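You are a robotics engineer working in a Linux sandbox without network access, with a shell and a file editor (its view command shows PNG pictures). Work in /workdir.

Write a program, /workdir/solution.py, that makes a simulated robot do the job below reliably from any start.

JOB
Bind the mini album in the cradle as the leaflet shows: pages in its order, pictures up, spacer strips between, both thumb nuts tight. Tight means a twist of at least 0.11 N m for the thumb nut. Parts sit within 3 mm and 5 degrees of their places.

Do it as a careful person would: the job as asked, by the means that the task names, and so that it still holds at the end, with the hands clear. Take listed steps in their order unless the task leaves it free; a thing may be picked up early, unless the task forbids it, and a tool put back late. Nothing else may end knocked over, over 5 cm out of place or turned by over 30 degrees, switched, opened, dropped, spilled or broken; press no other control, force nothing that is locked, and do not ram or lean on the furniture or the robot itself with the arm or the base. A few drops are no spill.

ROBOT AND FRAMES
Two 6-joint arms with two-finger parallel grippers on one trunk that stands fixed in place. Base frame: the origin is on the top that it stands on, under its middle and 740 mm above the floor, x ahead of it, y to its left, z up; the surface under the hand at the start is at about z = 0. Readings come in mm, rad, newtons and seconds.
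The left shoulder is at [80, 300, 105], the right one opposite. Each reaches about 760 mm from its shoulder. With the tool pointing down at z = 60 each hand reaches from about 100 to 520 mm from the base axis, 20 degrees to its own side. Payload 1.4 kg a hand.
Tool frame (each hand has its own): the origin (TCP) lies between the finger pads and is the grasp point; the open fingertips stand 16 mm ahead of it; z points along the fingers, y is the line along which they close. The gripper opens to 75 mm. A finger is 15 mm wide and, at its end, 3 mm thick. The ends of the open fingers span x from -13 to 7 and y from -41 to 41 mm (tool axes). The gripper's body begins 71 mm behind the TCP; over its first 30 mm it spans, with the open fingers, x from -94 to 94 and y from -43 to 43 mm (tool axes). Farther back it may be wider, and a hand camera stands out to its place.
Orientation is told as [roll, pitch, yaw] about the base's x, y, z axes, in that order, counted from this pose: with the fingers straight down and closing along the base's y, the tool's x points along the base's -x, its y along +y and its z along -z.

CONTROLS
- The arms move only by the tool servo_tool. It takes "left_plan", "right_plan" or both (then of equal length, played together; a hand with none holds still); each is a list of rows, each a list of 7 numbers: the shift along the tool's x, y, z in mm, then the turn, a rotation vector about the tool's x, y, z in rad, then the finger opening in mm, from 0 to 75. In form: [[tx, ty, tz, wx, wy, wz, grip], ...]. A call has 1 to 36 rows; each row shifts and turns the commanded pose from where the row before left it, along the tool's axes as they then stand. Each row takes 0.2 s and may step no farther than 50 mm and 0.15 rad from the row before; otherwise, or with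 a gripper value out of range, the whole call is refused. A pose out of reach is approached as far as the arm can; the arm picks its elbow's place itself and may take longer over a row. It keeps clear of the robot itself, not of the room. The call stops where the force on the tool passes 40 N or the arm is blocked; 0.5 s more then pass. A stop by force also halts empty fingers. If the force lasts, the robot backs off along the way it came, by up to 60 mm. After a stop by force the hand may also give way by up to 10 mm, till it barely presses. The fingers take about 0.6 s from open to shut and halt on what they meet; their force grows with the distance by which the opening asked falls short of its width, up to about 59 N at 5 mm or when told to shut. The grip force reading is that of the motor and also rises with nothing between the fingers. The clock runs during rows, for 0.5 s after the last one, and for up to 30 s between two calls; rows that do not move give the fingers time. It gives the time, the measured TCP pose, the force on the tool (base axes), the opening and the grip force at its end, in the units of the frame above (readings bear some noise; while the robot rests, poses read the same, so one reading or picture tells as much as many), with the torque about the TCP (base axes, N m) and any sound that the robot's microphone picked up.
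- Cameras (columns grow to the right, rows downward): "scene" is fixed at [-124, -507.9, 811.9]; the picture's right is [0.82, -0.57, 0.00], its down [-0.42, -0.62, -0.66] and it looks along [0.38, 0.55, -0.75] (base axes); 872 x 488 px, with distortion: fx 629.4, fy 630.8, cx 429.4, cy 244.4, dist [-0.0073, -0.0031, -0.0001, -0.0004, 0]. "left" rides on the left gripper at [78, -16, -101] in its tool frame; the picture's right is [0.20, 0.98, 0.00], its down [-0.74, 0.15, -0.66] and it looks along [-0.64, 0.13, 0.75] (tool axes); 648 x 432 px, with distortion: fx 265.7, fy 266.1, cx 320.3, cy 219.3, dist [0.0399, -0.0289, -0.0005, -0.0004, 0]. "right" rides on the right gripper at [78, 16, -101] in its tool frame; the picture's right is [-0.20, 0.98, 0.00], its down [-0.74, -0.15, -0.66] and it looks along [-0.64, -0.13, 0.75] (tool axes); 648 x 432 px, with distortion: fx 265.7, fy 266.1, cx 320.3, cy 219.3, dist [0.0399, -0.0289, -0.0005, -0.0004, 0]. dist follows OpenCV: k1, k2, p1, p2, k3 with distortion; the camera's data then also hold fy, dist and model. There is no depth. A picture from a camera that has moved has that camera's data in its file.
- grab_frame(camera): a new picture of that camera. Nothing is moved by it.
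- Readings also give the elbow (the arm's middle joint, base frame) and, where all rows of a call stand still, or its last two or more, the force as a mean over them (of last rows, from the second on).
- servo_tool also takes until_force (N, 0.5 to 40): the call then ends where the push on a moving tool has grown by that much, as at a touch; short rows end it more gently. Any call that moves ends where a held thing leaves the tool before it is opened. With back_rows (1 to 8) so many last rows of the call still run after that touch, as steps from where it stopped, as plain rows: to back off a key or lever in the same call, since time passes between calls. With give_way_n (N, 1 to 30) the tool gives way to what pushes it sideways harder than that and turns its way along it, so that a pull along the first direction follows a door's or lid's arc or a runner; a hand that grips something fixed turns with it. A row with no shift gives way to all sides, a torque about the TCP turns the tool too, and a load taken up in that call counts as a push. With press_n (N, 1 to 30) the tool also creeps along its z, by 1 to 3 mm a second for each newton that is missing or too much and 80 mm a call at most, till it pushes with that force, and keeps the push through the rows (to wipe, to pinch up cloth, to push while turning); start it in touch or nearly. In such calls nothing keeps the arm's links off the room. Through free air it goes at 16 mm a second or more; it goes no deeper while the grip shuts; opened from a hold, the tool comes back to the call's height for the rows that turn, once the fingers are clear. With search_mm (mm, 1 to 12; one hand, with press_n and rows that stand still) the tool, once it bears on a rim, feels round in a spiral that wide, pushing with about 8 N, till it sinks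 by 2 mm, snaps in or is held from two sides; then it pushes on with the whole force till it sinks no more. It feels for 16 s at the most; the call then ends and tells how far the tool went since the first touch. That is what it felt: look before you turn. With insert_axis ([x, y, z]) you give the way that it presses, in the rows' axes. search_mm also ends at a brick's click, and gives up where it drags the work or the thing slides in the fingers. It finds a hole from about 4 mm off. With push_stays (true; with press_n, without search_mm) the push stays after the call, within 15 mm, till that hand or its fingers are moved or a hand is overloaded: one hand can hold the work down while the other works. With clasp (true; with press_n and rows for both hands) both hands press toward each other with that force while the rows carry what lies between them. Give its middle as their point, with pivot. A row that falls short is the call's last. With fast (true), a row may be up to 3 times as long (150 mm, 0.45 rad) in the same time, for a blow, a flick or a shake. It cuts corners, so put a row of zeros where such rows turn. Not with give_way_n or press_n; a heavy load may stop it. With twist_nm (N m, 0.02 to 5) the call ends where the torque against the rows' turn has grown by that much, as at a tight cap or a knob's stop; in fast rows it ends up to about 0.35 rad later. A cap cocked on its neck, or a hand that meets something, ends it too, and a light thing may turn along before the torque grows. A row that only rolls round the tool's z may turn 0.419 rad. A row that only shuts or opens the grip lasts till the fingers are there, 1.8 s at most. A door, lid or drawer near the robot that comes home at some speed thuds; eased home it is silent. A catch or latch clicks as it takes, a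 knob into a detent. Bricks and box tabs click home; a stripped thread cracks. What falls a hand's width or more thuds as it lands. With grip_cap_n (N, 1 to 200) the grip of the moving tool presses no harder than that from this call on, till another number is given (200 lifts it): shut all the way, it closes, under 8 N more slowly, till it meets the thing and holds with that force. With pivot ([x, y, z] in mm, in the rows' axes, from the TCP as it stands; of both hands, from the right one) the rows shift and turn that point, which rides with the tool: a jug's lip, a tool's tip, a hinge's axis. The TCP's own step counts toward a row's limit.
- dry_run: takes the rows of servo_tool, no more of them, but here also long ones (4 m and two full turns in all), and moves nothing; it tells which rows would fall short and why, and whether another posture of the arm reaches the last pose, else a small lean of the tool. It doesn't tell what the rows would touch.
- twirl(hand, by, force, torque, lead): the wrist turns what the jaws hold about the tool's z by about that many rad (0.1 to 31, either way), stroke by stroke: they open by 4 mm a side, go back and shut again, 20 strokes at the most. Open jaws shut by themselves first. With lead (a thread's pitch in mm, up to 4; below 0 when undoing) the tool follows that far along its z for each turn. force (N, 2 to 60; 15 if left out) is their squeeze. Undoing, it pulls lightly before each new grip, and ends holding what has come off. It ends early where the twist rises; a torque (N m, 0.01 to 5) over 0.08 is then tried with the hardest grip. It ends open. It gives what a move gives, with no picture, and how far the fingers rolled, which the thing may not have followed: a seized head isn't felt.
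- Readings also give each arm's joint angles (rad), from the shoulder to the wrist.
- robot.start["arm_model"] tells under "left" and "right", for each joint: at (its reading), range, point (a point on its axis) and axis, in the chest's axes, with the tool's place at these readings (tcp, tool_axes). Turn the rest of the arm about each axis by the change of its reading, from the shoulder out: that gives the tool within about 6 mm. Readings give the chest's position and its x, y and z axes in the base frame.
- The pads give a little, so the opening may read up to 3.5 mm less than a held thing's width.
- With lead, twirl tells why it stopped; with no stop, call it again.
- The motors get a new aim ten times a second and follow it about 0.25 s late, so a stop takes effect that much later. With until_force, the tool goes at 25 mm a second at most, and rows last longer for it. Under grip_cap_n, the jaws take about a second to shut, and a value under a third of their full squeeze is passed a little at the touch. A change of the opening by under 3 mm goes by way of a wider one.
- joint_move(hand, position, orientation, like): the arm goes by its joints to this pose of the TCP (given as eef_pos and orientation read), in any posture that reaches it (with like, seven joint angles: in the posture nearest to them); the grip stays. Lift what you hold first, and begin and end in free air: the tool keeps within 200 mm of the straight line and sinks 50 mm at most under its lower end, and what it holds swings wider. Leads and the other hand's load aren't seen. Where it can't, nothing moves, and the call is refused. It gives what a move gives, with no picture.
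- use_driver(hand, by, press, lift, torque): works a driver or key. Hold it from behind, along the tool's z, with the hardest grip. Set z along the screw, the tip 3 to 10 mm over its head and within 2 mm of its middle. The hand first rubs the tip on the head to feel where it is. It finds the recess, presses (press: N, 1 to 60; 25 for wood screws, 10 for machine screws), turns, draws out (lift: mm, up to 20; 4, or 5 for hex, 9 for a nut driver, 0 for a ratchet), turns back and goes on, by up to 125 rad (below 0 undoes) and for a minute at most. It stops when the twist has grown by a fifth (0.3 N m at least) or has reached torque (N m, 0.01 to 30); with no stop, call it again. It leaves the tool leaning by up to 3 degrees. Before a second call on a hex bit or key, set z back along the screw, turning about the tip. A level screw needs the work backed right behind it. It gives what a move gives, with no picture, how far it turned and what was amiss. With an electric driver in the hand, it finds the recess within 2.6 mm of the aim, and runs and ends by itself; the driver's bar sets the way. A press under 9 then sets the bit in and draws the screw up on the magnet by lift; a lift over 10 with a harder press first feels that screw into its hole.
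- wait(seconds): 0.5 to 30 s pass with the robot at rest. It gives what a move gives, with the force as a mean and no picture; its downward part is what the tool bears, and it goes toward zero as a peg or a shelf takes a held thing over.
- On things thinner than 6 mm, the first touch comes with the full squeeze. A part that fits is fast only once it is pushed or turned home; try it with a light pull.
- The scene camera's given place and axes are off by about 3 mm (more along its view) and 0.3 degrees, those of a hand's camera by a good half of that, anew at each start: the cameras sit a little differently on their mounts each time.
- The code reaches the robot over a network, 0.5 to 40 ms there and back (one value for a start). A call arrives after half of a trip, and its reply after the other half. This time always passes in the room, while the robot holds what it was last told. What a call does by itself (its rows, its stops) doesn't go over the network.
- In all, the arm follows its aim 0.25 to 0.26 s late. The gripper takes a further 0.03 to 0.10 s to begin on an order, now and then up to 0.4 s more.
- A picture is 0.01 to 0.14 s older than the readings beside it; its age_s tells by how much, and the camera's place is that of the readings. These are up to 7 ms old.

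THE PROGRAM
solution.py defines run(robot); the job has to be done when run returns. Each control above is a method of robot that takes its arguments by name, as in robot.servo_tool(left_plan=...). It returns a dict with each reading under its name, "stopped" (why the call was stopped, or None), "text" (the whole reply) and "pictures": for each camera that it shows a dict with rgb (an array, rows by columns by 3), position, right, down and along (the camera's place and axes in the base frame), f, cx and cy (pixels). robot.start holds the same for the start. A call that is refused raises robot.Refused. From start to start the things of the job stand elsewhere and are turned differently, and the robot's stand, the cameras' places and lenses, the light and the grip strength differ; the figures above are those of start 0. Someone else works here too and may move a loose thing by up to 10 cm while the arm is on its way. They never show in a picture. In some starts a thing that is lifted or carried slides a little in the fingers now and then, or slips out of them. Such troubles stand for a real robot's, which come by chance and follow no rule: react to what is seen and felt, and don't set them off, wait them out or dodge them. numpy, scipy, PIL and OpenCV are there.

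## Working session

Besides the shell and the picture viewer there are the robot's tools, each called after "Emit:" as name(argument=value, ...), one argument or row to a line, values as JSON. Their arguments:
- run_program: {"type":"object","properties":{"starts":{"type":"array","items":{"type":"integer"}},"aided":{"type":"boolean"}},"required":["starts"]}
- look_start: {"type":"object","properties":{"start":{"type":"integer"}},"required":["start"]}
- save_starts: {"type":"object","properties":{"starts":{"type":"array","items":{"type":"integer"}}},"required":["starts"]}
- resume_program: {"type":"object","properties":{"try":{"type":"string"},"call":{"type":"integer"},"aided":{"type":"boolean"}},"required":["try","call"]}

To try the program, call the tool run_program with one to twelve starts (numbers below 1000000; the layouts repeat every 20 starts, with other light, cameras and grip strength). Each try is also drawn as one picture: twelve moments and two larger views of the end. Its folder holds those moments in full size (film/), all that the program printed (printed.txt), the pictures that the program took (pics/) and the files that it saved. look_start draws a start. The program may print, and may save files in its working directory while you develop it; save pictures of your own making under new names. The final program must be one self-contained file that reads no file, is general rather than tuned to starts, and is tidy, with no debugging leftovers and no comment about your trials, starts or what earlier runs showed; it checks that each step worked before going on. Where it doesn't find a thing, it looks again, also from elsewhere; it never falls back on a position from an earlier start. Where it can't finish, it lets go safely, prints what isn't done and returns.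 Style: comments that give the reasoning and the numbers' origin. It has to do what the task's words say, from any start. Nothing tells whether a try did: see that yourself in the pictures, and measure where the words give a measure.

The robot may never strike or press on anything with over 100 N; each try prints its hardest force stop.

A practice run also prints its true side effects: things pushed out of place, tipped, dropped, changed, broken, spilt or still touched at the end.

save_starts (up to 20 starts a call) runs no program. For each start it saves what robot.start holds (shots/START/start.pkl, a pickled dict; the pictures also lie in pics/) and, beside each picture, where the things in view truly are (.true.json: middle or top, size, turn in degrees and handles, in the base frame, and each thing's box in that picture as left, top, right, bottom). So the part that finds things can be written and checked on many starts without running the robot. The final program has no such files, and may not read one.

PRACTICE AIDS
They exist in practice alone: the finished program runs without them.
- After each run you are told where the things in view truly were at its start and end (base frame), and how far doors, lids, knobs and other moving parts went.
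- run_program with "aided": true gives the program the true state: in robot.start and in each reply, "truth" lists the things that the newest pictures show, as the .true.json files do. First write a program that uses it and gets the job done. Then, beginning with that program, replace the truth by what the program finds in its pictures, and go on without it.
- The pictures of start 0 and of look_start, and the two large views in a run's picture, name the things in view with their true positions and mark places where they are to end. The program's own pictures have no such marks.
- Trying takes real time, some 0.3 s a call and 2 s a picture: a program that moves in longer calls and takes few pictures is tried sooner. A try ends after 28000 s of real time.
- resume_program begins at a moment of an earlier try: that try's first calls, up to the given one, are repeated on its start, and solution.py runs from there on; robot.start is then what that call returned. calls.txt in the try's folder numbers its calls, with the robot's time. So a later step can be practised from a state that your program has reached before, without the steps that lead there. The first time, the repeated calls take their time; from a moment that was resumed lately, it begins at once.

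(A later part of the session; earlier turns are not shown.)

```bash
cd /workdir && cat src/70_job.py
```

```text
# ---------------------------------------------------------------------------
# The job
# ---------------------------------------------------------------------------

CLEAR = 95.0    # fingertips travel this high: the posts reach up to z = 76, a nut on a post's tip to 86
SQUEEZE = 30.0  # N, for carrying
DEPTH = 9.5     # the fingertips reach this far below a part on a rest, so that it may slide some way
SEATED = 3.5    # mm: a picture gives a part's height to 2 mm, and one that has caught is 5 mm high or more
STROKE = 1.8    # rad that the hand turns to either side of straight ahead; the last joint ends at 2.06
TWIST = 0.29    # N m as read: twice the 0.11 asked for, plus the wrist's friction; the thread bears over 0.6
ATTEMPTS = 5


class Trouble(Exception):
    """A step did not work."""


def note(*a):
    pass


Plan = namedtuple("Plan", "cost arm grasp pose seat")


class Job:
    def __init__(self, robot):
        self.robot = robot
        self.left, self.right = self.arms = [Arm(robot, name) for name in ("left", "right")]
        self.working = None  # the arm that is out of its parking place
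        self.mat = None
        self.cradle, self.post_cover, self.top_cover = Cradle(), PostCover(), PatternedCover()
        self.pages = {colour: Page(colour) for colour in PAGE_COLOURS}
        self.strips, self.nuts = [Strip() for _ in range(5)], [Nut() for _ in range(2)]
        self.parts = [self.post_cover, self.top_cover, *self.pages.values(), *self.strips, *self.nuts]
        self.album = Album()

    @property
    def missing(self):
        """The parts that are not yet in their places."""
        return [part for part in self.parts if part not in self.album.parts + self.album.nuts]

    # -- getting about --

    def rise(self, arm):
        arm.go(raised(arm.pose, max(CLEAR + FINGERTIP - arm.pose[2, 3], 3)), pace=15)

    def park(self):
        """The arms refuse to bring their tools closer together than some 200 mm."""
        if self.working:
            self.travel(self.working, upright(230, self.working.side * 370, 190, 0))
            self.working = None

    def engage(self, arm):
        """Have the other arm make way."""
        if self.working is not arm:
            self.park()
        self.working = arm

    def way_to(self, arm, goal):
        """Up, across and down."""
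        here, height = arm.pose, CLEAR + FINGERTIP
        if np.linalg.norm((goal - here)[:2, 3]) < 12 and np.linalg.norm(difference(here, goal)[3:]) < 0.3:
            return [goal]
        return [raised(pose, height - pose[2, 3]) for pose in (here, goal) if pose[2, 3] < height - 3] + [goal]

    def travel(self, arm, goal):
        self.engage(arm)
        for _ in range(4):  # a row at the edge of the reach may fall short, which ends the call
            if arm.go(*self.way_to(arm, goal), pace=25 if arm.load else 35):
                return
            if arm.reading["stopped"]:
                break
        raise Trouble(f"the {arm.name} arm did not get through")

    # -- finding things --

    def see_mat(self, pictures):
        scene, hands = View(pictures["scene"]), [View(pictures[arm.name]) for arm in self.arms]
        for arm, view in zip(self.arms, hands):
            arm.mask_in(scene)
            view.free = arm.free_pixels(view)
        return find_mat(scene, hands)

    def find_mat(self):
        mat = self.see_mat(self.robot.start["pictures"])
        if mat is None:
            for arm in self.arms:  # from higher up and farther out they see more of it, and hide less
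                arm.go(upright(330, arm.side * 420, 230, 0))
            mat = self.see_mat({name: self.robot.grab_frame(camera=name)["pictures"][name]
                                for name in ("scene", "left", "right")})
        if mat is None:
            raise Trouble("the mat is not to be seen")
        # A slanting look from afar may misplace the mat by 30 mm; a hand's own place is known to about 3 mm.
        for arm in self.arms:
            arm.mat = mat
            view = arm.look()
            if view.sure:
                mat = shift(*(arm.read_pose() - arm.pose)[:2, 3]) @ settle_mat(mat, view)
                break
        self.mat = mat
        for arm in self.arms:
            arm.mat, arm.sightings = mat, []
            arm.look()

    def survey(self, lanes):
        """Pictures from lines along the mat, so many mm beyond its middle, each camera looking inward."""
        views = []
        for arm in (self.right, self.left):
            for lane, distance in product(lanes, (325, 195, 80)):
                self.travel(arm, self.mat @ upright(lane, arm.side * distance, 125, -arm.side * np.pi / 2))
                views.append(arm.look())
        return [view for view in views if view.sure]

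    def find_cradle(self, views):
        """Someone may have moved it. Once parts lie in it, the uppermost tells where it may be."""
        cradle, album = self.cradle, self.album
        if cradle.pose is None:
            cradle.pose = next(iter(search(cradle, views, self.mat, MAT_TOP)), None)
            return cradle.pose is not None

        def cradle_share(change):
            pose = change @ cradle.pose
            return fit(cradle.edges, nearest_views(views, pose), pose, LYING).share

        top = album.parts[-1] if album.parts else cradle
        was = album.place_of(top, album.thick - top.thick) if album.parts else cradle.pose
        result = fit_around(top, nearest_views(views, was), was, LYING, enough=top.least_share)
        note('cradle', result.share, result.count, difference(was, result.pose))
        # It may also be where it was, hidden by something that has fallen onto it.
        poses = [result.pose] if top.is_shown_by(result) else [was, *search(top, views, self.mat, was[2, 3])]
        change = max((level(*pose[:2, 3], 0, wrap(yaw_of(pose) - yaw_of(was), top.period)) @ shift(*-was[:2, 3])
                      for pose in poses), key=cradle_share)
        for thing in [cradle, album, *self.parts]:  # the loose parts among them are sought anew
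            if thing.pose is not None:
                thing.pose = change @ thing.pose
        return True

    def left_on_album(self, part, views):
        """The pose of a part that was last seen over the cradle, if it is still there."""
        if part.pose is None or not self.cradle.covers(part.pose):
            return None
        result = fit_around(part, nearest_views(views, part.pose), part.pose, ON_POSTS)
        note('left on album', part.name, result.share, result.count, difference(part.pose, result.pose))
        # Lower than its seat, the edges are those of a part that is stacked already.
        on_top = result.pose[2, 3] > MAT_TOP + Cradle.ledge + self.album.thick - 2
        return result.pose if part.is_found_by(result) and on_top else None

    def find_parts(self, parts, views):
        """Give each of these parts, in their order, the best pose that nothing else has taken."""
        for part in parts:
            part.pose = self.left_on_album(part, views)
        for part in parts:
            for support in part.supports:
                if part.pose is None:
                    alike = [other for other in parts if other.name == part.name and other.pose is None]
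                    for other, pose in zip(alike, search(part, views, self.mat, support, [self.cradle, *parts], 0.1)):
                        other.pose = pose

    def look_round(self, wanted):
        """Find the cradle and the loose parts anew; look from elsewhere too while a wanted one is not found.

        Of like parts, the wanted one is found last. So one that has fallen is cleared away first.
        """
        loose = [part for part in self.missing if all(part is not arm.load for arm in self.arms)]
        loose.sort(key=lambda part: part in wanted)
        views, lost = [], [self.cradle]
        for lanes in ((0,), (-95, 85)):
            views += self.survey(lanes)
            if views and self.find_cradle(views):
                self.find_parts(loose, views)
                lost = [part for part in wanted if part.pose is None]
                note('found', [(part.name, None if part.pose is None else part.pose[:3, 3].round().tolist()) for part in loose])
                if not lost:
                    return
        for part in lost:
            if part is not self.cradle:
                alike = [other for other in self.parts if other.name == part.name and other not in self.album.parts]
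                part.pose = search_fallen(part, views, self.mat, alike)
            if part.pose is None:
                raise Trouble(f"the {part.name} is not to be found")
            note('fallen', part.name, part.pose[:3, 3], np.degrees(tilt_of(part.pose)))

    def read_leaflet(self):
        arm, views = self.left, []
        for places in (((100, -40, 220), (100, 130, 220)), ((70, 45, 260), (110, -110, 200), (110, 220, 200))):
            arm.grip = 0.0  # shut fingers hide less of it
            for place in places:
                self.travel(arm, self.mat @ frame(turn((0, -0.7, 0)), place) @ FINGERS_DOWN)
                views.append(arm.look())
            arm.grip = WIDE_OPEN
            order = page_order(views, self.mat)
            if order:
                return [self.pages[colour] for colour in order]
        raise Trouble("the leaflet cannot be read")

    # -- planning --

    def grasp_of(self, part, pose, yaw, lean):
        """The tool's pose in a part's frame: across its width, leaning about the line along which it closes."""
        along, middle = 0.0, part.thick / 2
        if isinstance(part, Nut):
            depth = -2.0  # the fingertips stay beside its collar, just off what it stands on
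        elif abs(pose[2, 3] - RAIL_TOP) < 1 and tilt_of(pose) < 0.02:
            depth = min(DEPTH, POST_TOP - 4.5 - self.album.thick)  # off the stack until it is 4 mm down the posts
        else:
            depth = 2.0   # they bear lightly on whatever it lies on
            if isinstance(part, Strip) and part.misses > 1:  # it fits into gaps beside the cradle where no finger does
                along = -35 * np.sign((inverse(pose) @ self.cradle.pose)[0, 3])
        return upright(along, 0, middle, yaw) @ frame(turn((0, lean, 0))) @ shift(z=middle + depth - FINGERTIP)

    def over_seat(self, arm, seat, in_hand, height):
        """The strain and the tool's pose that holds a part over its seat, this high above the album's underside.

        At the end of its reach the tool cannot point straight down. A board may then roll a
        little about the line of its holes, which still lets it slide down the posts.
        """
        options = []
        for roll in (0, 0.05, -0.05, 0.1, -0.1):
            rolled = frame(turn((roll, 0, 0)), (0, POST_Y, height)) @ shift(y=-POST_Y)
            goal = self.album.pose @ rolled @ seat @ inverse(in_hand)
            options.append((arm.strain(goal) + 0.4 * abs(roll), goal))
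            if options[-1][0] < 0.02:
                break
        return min(options, key=lambda option: option[0])

    def holding(self, arm, height):
        """The tool's pose that holds its load over the load's seat."""
        return self.over_seat(arm, arm.load.seat, arm.in_hand, height)[1]

    def choices(self, arm, part):
        """The ways to handle a part: the tool's yaw on it, which of its like poses counts, and its seat."""
        if not isinstance(part, Nut):
            return [(yaw, part.pose @ level(0, 0, 0, half), part.seat)
                    for yaw in (0, np.pi) for half in np.arange(0, 6, part.period)]
        ahead = arm.bearing(self.album.pose) - yaw_of(self.album.pose)
        aside = (0, 1.1, -1.1)[part.misses % 3]  # something beside the nut may have been in a finger's way
        pose = level(*part.pose[:3, 3], arm.bearing(part.pose) + aside)
        return [(0, pose, level(x, POST_Y, 0, ahead + 0.5 * STROKE)) for x in self.album.free_posts]

    def plans(self, part):
        """The arms and grasps that suit both taking and placing, the easiest first."""
        options = []
        for lean in (0, 0.12, -0.12, 0.25, -0.25):
            for arm in self.arms:
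                for yaw, pose, seat in self.choices(arm, part):
                    grasp = self.grasp_of(part, pose, yaw, lean)
                    taking = arm.strain(pose @ grasp)
                    if taking < AT_LIMIT + 0.3:
                        placing = self.over_seat(arm, seat, inverse(grasp), part.rim + 3)[0]
                        far = sum(arm.distance(place) for place in (pose, self.album.pose @ seat))
                        cost = taking + 3 * placing + 0.15 * abs(lean) + 2e-5 * far
                        options.append(Plan(cost, arm, grasp, pose, seat))
            options.sort(key=lambda option: -option.cost)
            while options and options[-1].cost < 0.035:  # good enough to spare the reckoning of more
                yield options.pop()
        yield from reversed(options)

    def choose_album_pose(self):
        """The cradle takes the album either way round. The leaflet has the posts on the far side."""
        options = []
        for yaw in (0, np.pi):
            self.album.pose = pose = self.cradle.pose @ level(0, 0, Cradle.ledge, yaw)
            cost = max(next((plan.cost for plan in self.plans(part)), np.inf)
                       for part in (self.post_cover, self.top_cover, *self.pages.values()))
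            options.append((cost - 0.2 * (inverse(self.mat) @ pose)[0, 1], pose))
            note('album option', np.degrees(yaw_of(pose)), cost)
        self.album.pose = min(options, key=lambda option: option[0])[1]

    # -- taking and letting go --

    def see_lying(self, arm, part):
        view = arm.look()
        result = fit_around(part, [view], part.pose, LYING)
        note('lying', part.name, view.sure, result.share, result.count, difference(part.pose, result.pose))
        if not part.is_shown_by(result):
            raise Trouble(f"the {part.name} is no longer where it was")
        part.pose = result.pose

    def see_held(self, arm):
        """Measure the load, and give the picture.

        Along the line of sight a picture tells little, so the load counts as unmoved in the
        fingers unless a slide fits clearly better.
        """
        part = arm.load
        if not arm.spans(part):
            raise Trouble(f"the {part.name} has slipped out of the fingers")
        view, guess, enough = arm.look(), arm.pose @ arm.in_hand, arm.load_share - 0.04
        result = fit(part.edges, [view], guess, np.minimum(UNMOVED, part.slip), reaches=(3, 2, 2))
        for drop in (0, 7.5):  # a search reaches 6 mm down, the fingertips up to 13
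            if result.share < enough:
                slid = fit_around(part, [view], raised(guess, -drop), part.slip, enough=enough)
                result = slid if slid.share > result.share + 0.08 else result
        note('held', part.name, view.sure, result.share, result.count, difference(arm.in_hand, inverse(arm.pose) @ result.pose), arm.opening, arm.read('contact_force'))
< truncated lines 295-340 >
...ged till it lies level
            start = level(*part.pose[:2, 3], carry(part.pose, part.holes)[:, 2].max(), yaw_of(part.pose))
            start = start @ inverse(arm.in_hand)
            arm.go(start, pace=3)
        arm.go(raised(start, 18), pace=6)
        self.see_held(arm)

    def fetch(self, part):
        """The arm that holds the part, after taking it if need be."""
        for arm in self.arms:
            if arm.load is part:
                return arm
        if part.pose is None:
            raise Trouble(f"the {part.name} is not in sight")
        for plan in self.plans(part):
            self.engage(plan.arm)
            if not plan.arm.meets_itself(*self.way_to(plan.arm, raised(plan.pose @ plan.grasp, -4))):
                note('PLAN', part.name, plan.arm.name, plan.cost, plan.grasp[:3, 0])
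                part.pose, part.seat = plan.pose, plan.seat
                self.take(plan.arm, part, plan.grasp)
                return plan.arm
        raise Trouble(f"the {part.name} is out of reach")

    def let_go(self, arm, width):
        """Open a little, for a picture stands 5 mm from a strip, and rise straight up."""
        arm.set_grip(width + 3.5)
        arm.load = None
        arm.go(raised(arm.pose, 16), pace=8)
        arm.grip = WIDE_OPEN
        self.rise(arm)

    # -- stacking --

    def see_cradle(self, view, boxes):
        result = fit_around(self.cradle, [view], self.cradle.pose, (4, 4, 0.05, 0.001, 0.001, 0.06), boxes)
        note('cradle', result.share, result.count, difference(self.cradle.pose, result.pose))
        if not self.cradle.is_shown_by(result):
            raise Trouble("the cradle is no longer where it was")
        self.album.pose = result.pose @ inverse(self.cradle.pose) @ self.album.pose
        self.cradle.pose = result.pose

    def see_album(self, view, boxes):
        """The top part shows where the posts are to within its play on them, their own outlines show the rest."""
        album, top = self.album, self.album.parts[-1]
        middle, seat = np.mean(top.holes, axis=0), album.place_of(top, album.thick - top.thick)
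        result = fit_about(middle, top.edges, [view], seat, ON_SEAT, boxes)
        if not top.is_shown_by(result):
            note('album', view.sure, result.share, result.count, difference(seat, result.pose))
            raise Trouble("the album is no longer where it was")
        rough = level(*carry(result.pose, middle)[:2], album.pose[2, 3], yaw_of(result.pose @ inverse(top.seat)))
        rough = rough @ shift(y=-POST_Y)
        marks = fit(album.marks, [view], rough, (0.5, 0.5, 0.05, 0.001, 0.001, 0.007), boxes, reaches=(3, 2, 2))
        note('album', view.sure, result.share, result.count, marks.share, marks.count, difference(album.pose, marks.pose), (marks.pose - rough)[:2, 3])
        album.pose = marks.pose

    def line_up(self, arm):
        """Bring the load to 2.5 mm above its rim; from below that, straight up first.

        A joint that reverses first stands still for some 0.01 rad, which bends the path. So the
        joints arrive on their way down, and a smaller tilt than that is left as it is.
        """
        here, rim = arm.pose, arm.load.rim
        change = difference(here, self.holding(arm, rim + 2.5))
        if np.linalg.norm(change[3:5]) < 0.012:
            change[3:5] = 0
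        goal = moved(here, change)
        lift = rim + 3 - self.album.misfit(arm.load, 0)[1].min()
        way = [raised(here, lift)] if lift > 2.4 else []
        arm.go(*way, raised(goal, 3), goal, pace=3)

    def thread(self, arm, end):
        """Get the load past its rim, but no lower than the height end() above the album's underside.

        A post's tip finds a hole from 1.4 mm off, and each move errs by about 0.5 mm.
        """
        part, rim, catches = arm.load, arm.load.rim, 0
        for step in range(25):
            self.see_held(arm)
            aside, heights = self.album.misfit(part, 0)
            note('guide', aside, heights, arm.presses)
            if arm.presses and isinstance(part, Nut) and aside < 3:  # its thread has hold: it must not be lifted
                part.pose = raised(part.pose, min(end() - heights.mean(), 0))
            if self.is_threaded(part):
                return
            catches += arm.presses or heights.min() < rim - 1
            in_line = aside < 0.55 + 0.03 * step and heights.max() < rim + 5 and np.ptp(heights) < 2
            if not arm.presses and (in_line or heights.max() < rim - 1):
                arm.go(raised(arm.pose, max(end() - 1, rim - 5) - heights.mean()), pace=3, until_force=2.5 * TOUCH)
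            elif catches < 5:
                self.line_up(arm)
            else:
                break
        raise Trouble(f"the {part.name} caught on its way down")

    def lower(self, arm, end):
        """Past its rim the load is held in line, and the posts hide its holes: now only the hand is watched."""
        part = arm.load
        for _ in range(6):
            height = self.album.misfit(part, 0)[1].mean()
            note('lower', *self.album.misfit(part, 0), arm.presses)
            if arm.presses or height < end() + 1:
                return
            arm.go(self.holding(arm, max(end() - 1, height - 12)), pace=3, until_force=2.5 * TOUCH)
            arm.look()
            part.pose = arm.pose @ arm.in_hand

    def set_on(self, arm, end):
        """Bring the load to its seat, by way of a place beside it from which the seat can be seen."""
        part = arm.load
        above = self.holding(arm, part.rim + (18 if self.album.parts else 29))
        self.travel(arm, shift(*self.album.pose[:2, 1] * -(35 + part.width / 2)) @ above)
        view = self.see_held(arm)
        (self.see_album if self.album.parts else self.see_cradle)(view, part.boxes(part.pose))
        arm.go(self.holding(arm, part.rim + 18), self.holding(arm, part.rim + 8), pace=20)
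        self.thread(arm, end)
        self.lower(arm, end)

    def is_threaded(self, part):
        """Whether the part lies over its seat, at whatever height."""
        if part.pose is None:
            return False
        aside, heights = self.album.misfit(part, 0)
        return aside < 4 and heights.max() < part.rim - 2

    def press_down(self, arm, part):
        """A board that has stuck on the posts slides on when the shut fingers push between them."""
        def over(height):
            return self.album.pose @ upright(0, POST_Y, height + FINGERTIP, yaw)

        yaw = arm.bearing(self.album.pose) - yaw_of(self.album.pose)
        arm.grip = 0.0
        self.travel(arm, over(POST_TOP + 8))
        arm.go(over(self.album.thick + part.thick), pace=4, until_force=2 * TOUCH)
        self.let_go(arm, 0)

    def see_seated(self, arm, part):
        """Measure the part that was let go over its seat. It is down unless another height fits clearly better."""
        view, height = arm.look(), self.album.thick
        seat = self.album.place_of(part, height)
        down = fit_about(np.mean(part.holes, axis=0), part.edges, [view], seat, ON_SEAT)
        caught = max((fit_around(part, [view], guess, ON_POSTS, enough=0.9) for guess in (seat, part.pose)),
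                     key=lambda result: result.share)
        result = caught if caught.share > down.share + 0.08 else down
        part.pose = result.pose
        note('seated', result.share, result.count, difference(seat, result.pose), *self.album.misfit(part, height))
        if not part.is_shown_by(result):
            raise Trouble(f"the {part.name} is not on its seat")
        return np.abs(self.album.misfit(part, height)[1]).max() < SEATED

    def stack(self, part):
        def end():
            """The fingertips come down on the stack before the part does; it slides the rest of the way."""
            reach = -carry(inverse(arm.in_hand), (0, 0, FINGERTIP))[2]
            return self.album.thick + max(0, reach + 0.5) if self.album.parts else 0

        if self.is_threaded(part):  # it has slipped out of the fingers into place
            arm = min(self.arms, key=lambda arm: arm.distance(self.album.pose))
            self.travel(arm, upright(*self.album.pose[:2, 3], CLEAR + FINGERTIP, arm.bearing(self.album.pose)))
        else:
            arm = self.fetch(part)
            self.set_on(arm, end)
            self.let_go(arm, part.width)
        down = self.see_seated(arm, part)
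        if not down and self.album.parts and self.is_threaded(part):
            self.press_down(arm, part)
            down = self.see_seated(arm, part)
        if not down:
            raise Trouble(f"the {part.name} has caught above its seat")
        self.album.parts.append(part)

    # -- the nuts --

    def at_nut(self, arm, nut, angle, height=0):
        """The tool's pose round a nut, turned by an angle from straight ahead, its tips at the head's foot."""
        return upright(*nut.pose[:2, 3], nut.pose[2, 3] + 3 + FINGERTIP + height, arm.bearing(nut.pose) + angle)

    def see_nut(self, arm, nut):
        """One picture leaves the nut's distance open; the newest one from another side settles that."""
        view = arm.look()
        nut.views = [other for other in nut.views if np.linalg.norm(other.eye - view.eye) > 80][-1:] + [view]
        leeway = (2.1, 2.1, 2.1 if len(nut.views) > 1 else 0.4, 0.002, 0.002, 0.002)
        result = fit_around(nut, nut.views, level(*nut.pose[:3, 3], 0), leeway, enough=nut.least_share + 0.1)
        note('nut', view.sure, len(nut.views), result.share, result.count, (inverse(self.album.pose) @ result.pose)[:3, 3], (inverse(self.album.pose) @ arm.pose)[:3, 3])
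        nut.pose = result.pose
        if not (nut.is_shown_by(result) and self.is_threaded(nut)):
            raise Trouble("the thumb nut is not on its post")

    def grip_nut(self, arm, nut):
        """Close round the nut at the start of a stroke."""
        for attempt in range(4):
            self.see_nut(arm, nut)
            goal = self.at_nut(arm, nut, STROKE)
            if np.linalg.norm((goal - arm.pose)[:3, 3]) < 1.0 + 0.2 * attempt:
                break
            arm.go(goal, pace=5, until_force=2.5 * TOUCH)
        arm.set_grip(0, grip_cap_n=60)  # the pads then slip on the knurl at 0.3 to 0.6 N m, which spares the thread
        if not arm.spans(nut):
            raise Trouble("the fingers did not close on the thumb nut")

    def turn_nut(self, arm, nut, angle, pace):
        """Turn the held nut clockwise. Tells whether the twist stopped that."""
        start = frame(arm.pose[:3, :3], np.r_[nut.pose[:2, 3], arm.pose[2, 3]])
        arm.swivel(start, nut.pose[:3, 3], -angle, pace, twist_nm=TWIST)
        nut.views = ()  # it has sunk, and the album may have shifted in the cradle
        note('turned', arm.read('moment'), arm.read('contact_force'), float(yaw_of(inverse(start) @ arm.pose)))
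        return "torque" in (arm.reading["stopped"] or "")

    def screw_down(self, nut):
        """With a pitch of 1 mm, the 6.4 mm from the post's tip to the cover take a dozen strokes."""
        arm = min(self.arms, key=lambda arm: 2e-5 * arm.distance(nut.pose) + max(
            arm.strain(self.at_nut(arm, nut, angle)) for angle in (-STROKE, 0, STROKE)))
        arm.grip, nut.views, stops = nut.width + 14, (), 0
        self.travel(arm, self.at_nut(arm, nut, 0, 20))
        self.see_nut(arm, nut)
        self.travel(arm, self.at_nut(arm, nut, STROKE, 20))
        for _ in range(22):
            self.grip_nut(arm, nut)
            # A stop comes 0.25 s late. So after one, a short slow stroke checks that the nut holds the twist.
            stopped = self.turn_nut(arm, nut, *((0.5, 0.03) if stops else (2 * STROKE, 0.13)))
            stops = stops + 1 if stopped else 0
            if stops == 2:
                break
            arm.set_grip(nut.width + 14)
            self.see_nut(arm, nut)
            back = wrap(arm.bearing(nut.pose) - yaw_of(arm.pose @ FINGERS_DOWN)) + STROKE
            arm.swivel(self.at_nut(arm, nut, STROKE - back), nut.pose[:3, 3], back, 0.35, fast=True)
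        self.let_go(arm, nut.width + 8)
        if stops < 2 or self.album.misfit(nut, self.album.thick)[1].max() > 2:
            raise Trouble("the thumb nut did not come down tight")
        self.see_nut(arm, nut)
        self.album.nuts.append(nut)

    def fasten(self, nut):
        if not self.is_threaded(nut):
            arm = self.fetch(nut)
            self.set_on(arm, lambda: THREAD_TOP - 4)  # it is pressed on, should it sit higher in the fingers than seen
            nut.pose = raised(nut.pose, -self.album.misfit(nut, THREAD_TOP)[1].mean())
            # Half a turn under a light push makes the thread bite before the fingers let go.
            arm.swivel(raised(arm.pose, -2), nut.pose[:3, 3], -1.5 * STROKE, 0.13, twist_nm=TWIST)
            self.let_go(arm, nut.width + 4)
        self.screw_down(nut)

    # -- the whole --

    def free_hand(self):
        """After a mishap: rise clear, and let go of whatever is not carried freely."""
        arm = self.working
        if arm and arm.load and not self.is_threaded(arm.load):
            self.rise(arm)
            if arm.spans(arm.load):
                return
        if arm:
            self.let_go(arm, arm.opening + 3 if arm.opening > 5 else 0)

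    def put_back(self):
        for arm in self.arms:
            if arm.load:
                self.travel(arm, raised(arm.taken_from, 20))
                arm.go(raised(arm.taken_from, 1), pace=4, until_force=2 * TOUCH)
                self.let_go(arm, arm.load.width + 4)

    def persist(self, step, part):
        """Whatever goes wrong, things may no longer be where they were: look round, then go on from there."""
        for attempt in range(ATTEMPTS):
            try:
                if attempt in (2, 4):  # the hold itself may be at fault
                    self.put_back()
                if attempt:
                    self.look_round([part])
                return step(part)
            except Trouble as trouble:
                print(f"Trouble: {trouble}.")
                note('TROUBLE', trouble)
                part.misses += 1
                self.free_hand()
        raise Trouble(f"{ATTEMPTS} attempts at the {part.name} have failed")

    def bind(self):
        self.find_mat()
        self.look_round(self.parts)
        pages = self.read_leaflet()
        note([page.name for page in pages])
        self.choose_album_pose()
        self.persist(self.stack, self.post_cover)
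        for strip, board in zip(self.strips, [*pages, self.top_cover]):
            self.persist(self.stack, strip)
            self.persist(self.stack, board)
        for nut in self.nuts:
            self.persist(self.fasten, nut)
        self.persist(self.fasten, self.album.nuts.pop(0))  # tightening the second may have eased the first

    def clear_hands(self):
        self.free_hand()
        self.put_back()
        self.park()
```

```bash
cd /workdir && cat src/00_head.py src/10_geometry.py src/20_view.py src/40_edges.py src/65_leaflet.py src/80_run.py
```

```text
"""Bind the mini album: stack cover, strips and pages on the posts, then tighten both thumb nuts.

The holes leave half a millimetre round the posts, while the arms' readings are off by several
millimetres and degrees. So nothing relies on the readings alone:

1. The grid on the cutting mat locates a hand's camera in every picture, and these sightings
   calibrate that arm as the work goes on.
2. Each thing is found by its colours, then measured by fitting its edges to the pictures: where
   it lies, how it sits in the fingers, and where it has come to rest.
3. The pages' order is read from the leaflet.
4. Each step checks its result. If that is amiss, the robot looks round anew and tries again.
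"""
from collections import namedtuple
from copy import copy
from itertools import permutations, product

import cv2
import numpy as np
from scipy import ndimage
from scipy.optimize import lsq_linear
from scipy.spatial.transform import Rotation
# ---------------------------------------------------------------------------
# Poses (4 x 4 matrices, mm and rad)
# ---------------------------------------------------------------------------

UP = np.array([0.0, 0.0, 1.0])
FINGERS_DOWN = np.diag([-1.0, 1.0, -1.0, 1.0])  # the tool at orientation [0, 0, 0]


def frame(rotation=np.eye(3), origin=(0.0, 0.0, 0.0)):
    pose = np.eye(4)
    pose[:3, :3], pose[:3, 3] = rotation, origin
    return pose


def turn(vector):
    return cv2.Rodrigues(np.array(vector, float))[0]


def turn_vector(rotation):
    return Rotation.from_matrix(rotation).as_rotvec()


def shift(x=0.0, y=0.0, z=0.0):
    return frame(origin=(x, y, z))


def level(x, y, z, yaw):
    """The pose of something that lies flat."""
    return frame(turn(UP * yaw), (x, y, z))


def upright(x, y, z, yaw):
    """The pose of a tool whose fingers point straight down."""
    return level(x, y, z, yaw) @ FINGERS_DOWN


def raised(pose, height):
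    return shift(z=height) @ pose


def inverse(pose):
    return frame(pose[:3, :3].T, -pose[:3, :3].T @ pose[:3, 3])


def carry(pose, points):
    return np.asarray(points, float) @ pose[:3, :3].T + pose[:3, 3]


def yaw_of(pose):
    return np.arctan2(pose[1, 0], pose[0, 0])


def tilt_of(pose):
    return np.arccos(np.clip(pose[2, 2], -1, 1))


def wrap(angle, period=2 * np.pi):
    return (angle + period / 2) % period - period / 2


def unit(vectors):
    return vectors / np.maximum(np.linalg.norm(vectors, axis=-1, keepdims=True), 1e-12)


def difference(a, b):
    """Shift and turn (base axes) that lead from pose a to pose b."""
    return np.r_[b[:3, 3] - a[:3, 3], turn_vector(b[:3, :3] @ a[:3, :3].T)]


def moved(pose, change):
    """The counterpart of difference()."""
    return frame(turn(change[3:]) @ pose[:3, :3], pose[:3, 3] + change[:3])


def nearest_rotation(matrix):
    u, _, v = np.linalg.svd(matrix)
    return u @ v
# ---------------------------------------------------------------------------
# Pictures
# ---------------------------------------------------------------------------

class View:
    """One picture with its lens and with the best known pose of its camera."""

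    def __init__(self, picture):
        self.rgb = np.asarray(picture["rgb"], np.float32)
        self.soft = cv2.GaussianBlur(self.rgb, (0, 0), 0.6)
        self.size = np.array(self.rgb.shape[1::-1])
        self.focal = np.array([picture["f"], picture.get("fy", picture["f"])], float)
        self.centre = np.array([picture["cx"], picture["cy"]], float)
        self.dist = np.array(picture.get("dist", np.zeros(5)), float)
        axes = np.array([picture["right"], picture["down"], picture["along"]], float).T
        self.told = frame(nearest_rotation(axes), picture["position"])
        self.pose = self.told.copy()
        self.free = np.ones(self.rgb.shape[:2], np.uint8)  # 0 where the robot hides the room
        self.mat_colour = None

    @property
    def eye(self):
        return self.pose[:3, 3]

    def pixels(self, points):
        """Where points appear; far outside the picture if the lens cannot see them."""
        local = (np.asarray(points, float) - self.eye) @ self.pose[:3, :3]
        depth = np.maximum(local[..., 2], 1e-3)
        x, y = local[..., 0] / depth, local[..., 1] / depth
        r2 = x * x + y * y
        k1, k2, p1, p2, k3 = self.dist
        gain = 1 + r2 * (k1 + r2 * (k2 + r2 * k3))
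        uv = np.stack([x * gain + 2 * p1 * x * y + p2 * (r2 + 2 * x * x),
                       y * gain + p1 * (r2 + 2 * y * y) + 2 * p2 * x * y], -1)
        # Beyond 55 degrees off the axis the lens polynomial folds back on itself.
        return np.where((r2 < 2.0)[..., None], uv * self.focal + self.centre, -1000.0)

    def rays(self, uv):
        """Lines of sight of pixels, in the camera's axes."""
        lens = np.array([[self.focal[0], 0, self.centre[0]], [0, self.focal[1], self.centre[1]], [0, 0, 1]])
        flat = cv2.undistortPointsIter(np.asarray(uv, float).reshape(-1, 1, 2), lens, self.dist,
                                       None, None, (3, 30, 1e-6)).reshape(-1, 2)
        return np.c_[flat, np.ones(len(flat))]

    def shows(self, uv, margin=0):
        inside = np.all((uv >= margin) & (uv <= self.size - 1 - margin), axis=-1)
        at = np.clip(np.round(uv).astype(int), 0, self.size - 1)
        return inside & (self.free[at[..., 1], at[..., 0]] > 0)

    def colours(self, uv):
        """Colours at a two-dimensional array of pixel places."""
        return cv2.remap(self.soft, uv.astype(np.float32), None, cv2.INTER_CUBIC,
                         borderMode=cv2.BORDER_REPLICATE)

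    def plan(self, pose, half_x, half_y, cell):
        """The picture laid onto a plane: colours and what is in view, indexed [x, y] of the pose."""
        x, y = (np.arange(-int(half / cell), int(half / cell) + 1) * cell for half in (half_x, half_y))
        local = np.stack([*np.meshgrid(x, y, indexing="ij"), np.zeros((len(x), len(y)))], -1)
        points = carry(pose, local)
        uv = self.pixels(points)
        return self.colours(uv), self.shows(uv, 2), points
# ---------------------------------------------------------------------------
# Fitting a thing's edges to pictures
# ---------------------------------------------------------------------------
# An edge sample is one row: point (3), tangent (3), outward direction (3),
# polarity (+1 brighter outside, -1 darker outside, 0 either) and weight.

def segment(a, b, outward, polarity=0, weight=1.0, count=None):
    a, b = np.array(a, float), np.array(b, float)
    count = count or max(2, int(np.linalg.norm(b - a) / 2.5))
    points = a + (b - a) * ((np.arange(count) + 0.5) / count)[:, None]
    return np.c_[points, np.tile(np.r_[unit(b - a), outward, polarity, weight], (count, 1))]


def circle(x, y, z, radius, polarity=0, weight=1.0, count=20):
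    angle = np.arange(count) * 2 * np.pi / count
    out = np.c_[np.cos(angle), np.sin(angle), np.zeros(count)]
    return np.c_[out * radius + (x, y, z), np.cross(UP, out), out, np.tile((polarity, weight), (count, 1))]


def rectangle(x0, x1, y0, y1, z, polarity=0, weight=1.0, corner=2.5):
    """The four sides, without the rounded corners."""
    return np.vstack([segment((x0 + corner, y0, z), (x1 - corner, y0, z), (0, -1, 0), polarity, weight),
                      segment((x0 + corner, y1, z), (x1 - corner, y1, z), (0, 1, 0), polarity, weight),
                      segment((x0, y0 + corner, z), (x0, y1 - corner, z), (-1, 0, 0), polarity, weight),
                      segment((x1, y0 + corner, z), (x1, y1 - corner, z), (1, 0, 0), polarity, weight)])


def cone_sides(axis, low, high, eye):
    """The two outlines of a slim upright cone as seen from the eye; low and high are (height, radius)."""
    toward = np.r_[eye[:2] - axis, 0]
    graze = np.arccos(min(low[1] / np.linalg.norm(toward), 1.0))
    rows = []
    for side in (-1, 1):
        out = turn(UP * side * graze) @ unit(toward)
        rows.append(segment(*(out * radius + (*axis, z) for z, radius in (low, high)), out,
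                            count=int((high[0] - low[0]) / 1.5)))
    return np.vstack(rows)


def facing(rows, eye):
    """Which samples have their outward side turned toward the eye."""
    return ((eye - rows[:, :3]) * rows[:, 6:9]).sum(1) > 0


def slant(rows, eye):
    """How far the eye stands outward of each sample, as a share of its height."""
    return ((eye - rows[:, :3]) * rows[:, 6:9]).sum(1) / eye[2]


def hidden(points, eye, boxes):
    """Which points lie behind any of the boxes (pose, low corner, high corner)."""
    result = np.zeros(len(points), bool)
    for pose, low, high in boxes:
        back = inverse(pose)
        start, way = carry(back, points), carry(back, eye) - carry(back, points)
        way = np.where(np.abs(way) < 1e-9, 1e-9, way)
        a, b = (np.array(low) - start) / way, (np.array(high) - start) / way
        enter, leave = np.minimum(a, b).max(1), np.maximum(a, b).min(1)
        result |= (leave > np.maximum(enter, 0.002)) & (enter < 1)
    return result


def find_edges(view, rows, pose, reach):
    """Look across each sample for the nearest clear edge, within reach pixels.

    Gives the rows in view, their pixel normals, the found pixels and the edges' steepness.
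    """
    points = carry(pose, rows[:, :3])
    uv = view.pixels(points)
    along = unit(view.pixels(points + 0.1 * rows[:, 3:6] @ pose[:3, :3].T) - uv)
    normal = np.c_[-along[:, 1], along[:, 0]]
    outward = view.pixels(points + 0.1 * rows[:, 6:9] @ pose[:3, :3].T) - uv
    normal *= np.where((normal * outward).sum(1) < 0, -1, 1)[:, None]
    keep = view.shows(uv, 4) & view.shows(uv + 2 * normal) & view.shows(uv - 2 * normal)
    rows, uv, normal = rows[keep], uv[keep], normal[keep]
    if not len(rows):
        return rows, normal, uv, np.zeros(0)
    steps = np.arange(-reach - 1, reach + 1.01, 0.5)
    profile = view.colours(uv[:, None] + steps[:, None] * normal[:, None])
    slope = profile[:, 2:] - profile[:, :-2]
    steep = np.sqrt((slope ** 2).mean(2))
    steep[slope.sum(2) * rows[:, 9:10] < 0] = 0
    steps = steps[1:-1]
    peak = (steep[:, 1:-1] >= steep[:, :-2]) & (steep[:, 1:-1] > steep[:, 2:])
    merit = np.sqrt(steep[:, 1:-1]) * peak * np.exp(-0.5 * (steps[1:-1] / (0.7 * reach)) ** 2)
    best, index = merit.argmax(1) + 1, np.arange(len(rows))
    before, top, after = (steep[index, best + k] for k in (-1, 0, 1))
    offset = steps[best] + 0.25 * (before - after) / np.minimum(before - 2 * top + after, -1e-6)
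    found = merit.max(1) > 0
    return rows, normal, uv + np.where(found, offset, 0)[:, None] * normal, top * found


Fit = namedtuple("Fit", "pose share count")  # share: of the samples in view, those that met an edge


def fit(edges, views, guess, leeway, boxes=(), reaches=(6, 4, 3, 2, 2)):
    """Move a thing from the guess until its edges, edges(eye), lie on those of the pictures.

    leeway: how far the guess may be off along and about the thing's own axes (6 numbers).
    """
    pose, leeway = guess.copy(), np.asarray(leeway, float)
    share = count = 0
    for reach in reaches:
        matches = []
        for view in views:
            rows = edges(carry(inverse(pose), view.eye))
            rows = rows[~hidden(carry(pose, rows[:, :3]), view.eye, boxes)]
            match = find_edges(view, rows, pose, reach)
            if len(match[0]):
                matches.append((view, *match))
        if not matches:
            return Fit(pose, 0.0, 0)
        for scale in np.array([0.6, 0.4, 0.25]) * reach:
            off = inverse(guess) @ pose
            normal_matrix = np.diag(1 / leeway ** 2)
            gradient = np.r_[off[:3, 3], turn_vector(off[:3, :3])] / leeway ** 2
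            met = count = 0
            for view, rows, normal, found, steep in matches:
                points = carry(pose, rows[:, :3])
                uv = view.pixels(points)
                error = ((uv - found) * normal).sum(1)
                slope = np.stack([((view.pixels(points + 0.05 * axis) - uv) * normal).sum(1) / 0.05
                                  for axis in pose[:3, :3].T], 1).clip(-20, 20)
                jacobian = np.c_[slope, np.cross(rows[:, :3], slope)]
                # An edge of 8 grey levels a pixel is found about as well as any; neighbouring
                # samples share their errors, so each counts as good to only about a pixel.
                weight = rows[:, 10] * np.minimum(steep / 8, 1) ** 2 / (1 + (error / scale) ** 2) ** 2
                normal_matrix += (jacobian * weight[:, None]).T @ jacobian
                gradient += jacobian.T @ (weight * error)
                met += np.sum((np.abs(error) < 0.9) & (steep > 2.0))
                count += len(rows)
            step = -np.linalg.solve(normal_matrix, gradient)
            pose = pose @ frame(turn(step[3:]), step[:3])
            share = met / count
    return Fit(pose, share, count)


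def fit_about(pivot, edges, views, guess, leeway, boxes=()):
    """Like fit(), with the leeway reckoned at another point of the thing."""
    offset = np.r_[pivot, np.zeros(8)]
    result = fit(lambda eye: edges(eye + pivot) - offset, views, guess @ shift(*pivot), leeway, boxes)
    return result._replace(pose=result.pose @ inverse(shift(*pivot)))
# ---------------------------------------------------------------------------
# The leaflet
# ---------------------------------------------------------------------------

PAGE_COLOURS = ("red", "yellow", "green", "blue")
# The steps stand five to a row, 78 mm apart, in rows 82 mm apart. Steps 4, 6, 8 and 10 add a page.
PAGE_STEPS = [(-82 * ((step - 1) // 5), -78 * ((step - 1) % 5)) for step in (4, 6, 8, 10)]


def page_order(views, mat):
    """The pages' colours in the order of the leaflet's steps, or None if they are not plain.

    A step draws its new part in full colour over the faded earlier ones: a page shows as a bar
    of about 40 x 5 mm that sinks a little to the right, with blank paper above it.
    """
    # The sheet stands some 25 mm behind the mat and leans back by 25 degrees; x runs up it, y to the left.
    sheet = mat @ frame(turn((0, np.radians(-65), 0)), (MAT_HALF[0] + 25, 0, -MAT_TOP)) @ shift(170)
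    up, left = np.mgrid[-14:15, -20:21]
    bar, above = (np.abs(up - 0.15 * left - height) < 2.5 for height in (0, 9))
    strength = {name: np.zeros((301, 601)) for name in PAGE_COLOURS}
    for view in views:
        colours, seen, _ = view.plan(sheet, 150, 300, 1.0)
        # The light's tint changes across the sheet, so colours count against the mean of about one step.
        colours = colours.clip(0) * seen[..., None]
        total, weight = (cv2.GaussianBlur(np.float32(layer), (0, 0), 30) for layer in (colours, seen))
        logs = np.log(colours / (total / (weight[..., None] + 1e-3) + 1) + 0.15)
        hue = np.stack([logs[..., 0] - logs[..., 1], logs[..., 2] - logs[..., 1]], -1)
        blank = cv2.filter2D(np.exp(logs.mean(-1)).clip(0, 0.9) / 0.9, -1, above / above.sum()) ** 3
        for name in PAGE_COLOURS:
            way = unit(np.array(COLOURS[name][:2]))
            pure = (hue @ way - 1.5 * np.abs(hue @ (way[1], -way[0]))).clip(0, 0.6) * seen
            bars = ndimage.maximum_filter(cv2.filter2D(pure, -1, bar / bar.sum()) * blank, 15)
            strength[name] = np.maximum(strength[name], bars)
    # An order's score is the geometric mean of its four bars, wherever the sheet's steps are laid on the pictures.
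    # The right one scores about 0.2, twice as much as one with two pages swapped.
    offsets = np.array(PAGE_STEPS) - PAGE_STEPS[2]
    shifted = {(name, k): (ndimage.shift(strength[name], -offset, order=0) + 0.01) ** 0.25
               for name in PAGE_COLOURS for k, offset in enumerate(offsets)}
    (second, _), (best, order) = sorted((np.prod([shifted[name, k] for k, name in enumerate(order)], 0).max(), order)
                                        for order in permutations(PAGE_COLOURS))[-2:]
    return order if best > max(0.1, 1.25 * second) else None
def run(robot):
    job = Job(robot)
    for step in (job.bind, job.clear_hands):
        try:
            step()
        except (Trouble, robot.Refused, ValueError) as trouble:  # a fit without a solution raises the last
            print(f"Stopped: {trouble}.")
    if job.missing:
        print("Not done: " + ", ".join(part.name for part in job.missing) + ".")
    else:
        print("The album is bound and both nuts are tight.")
```

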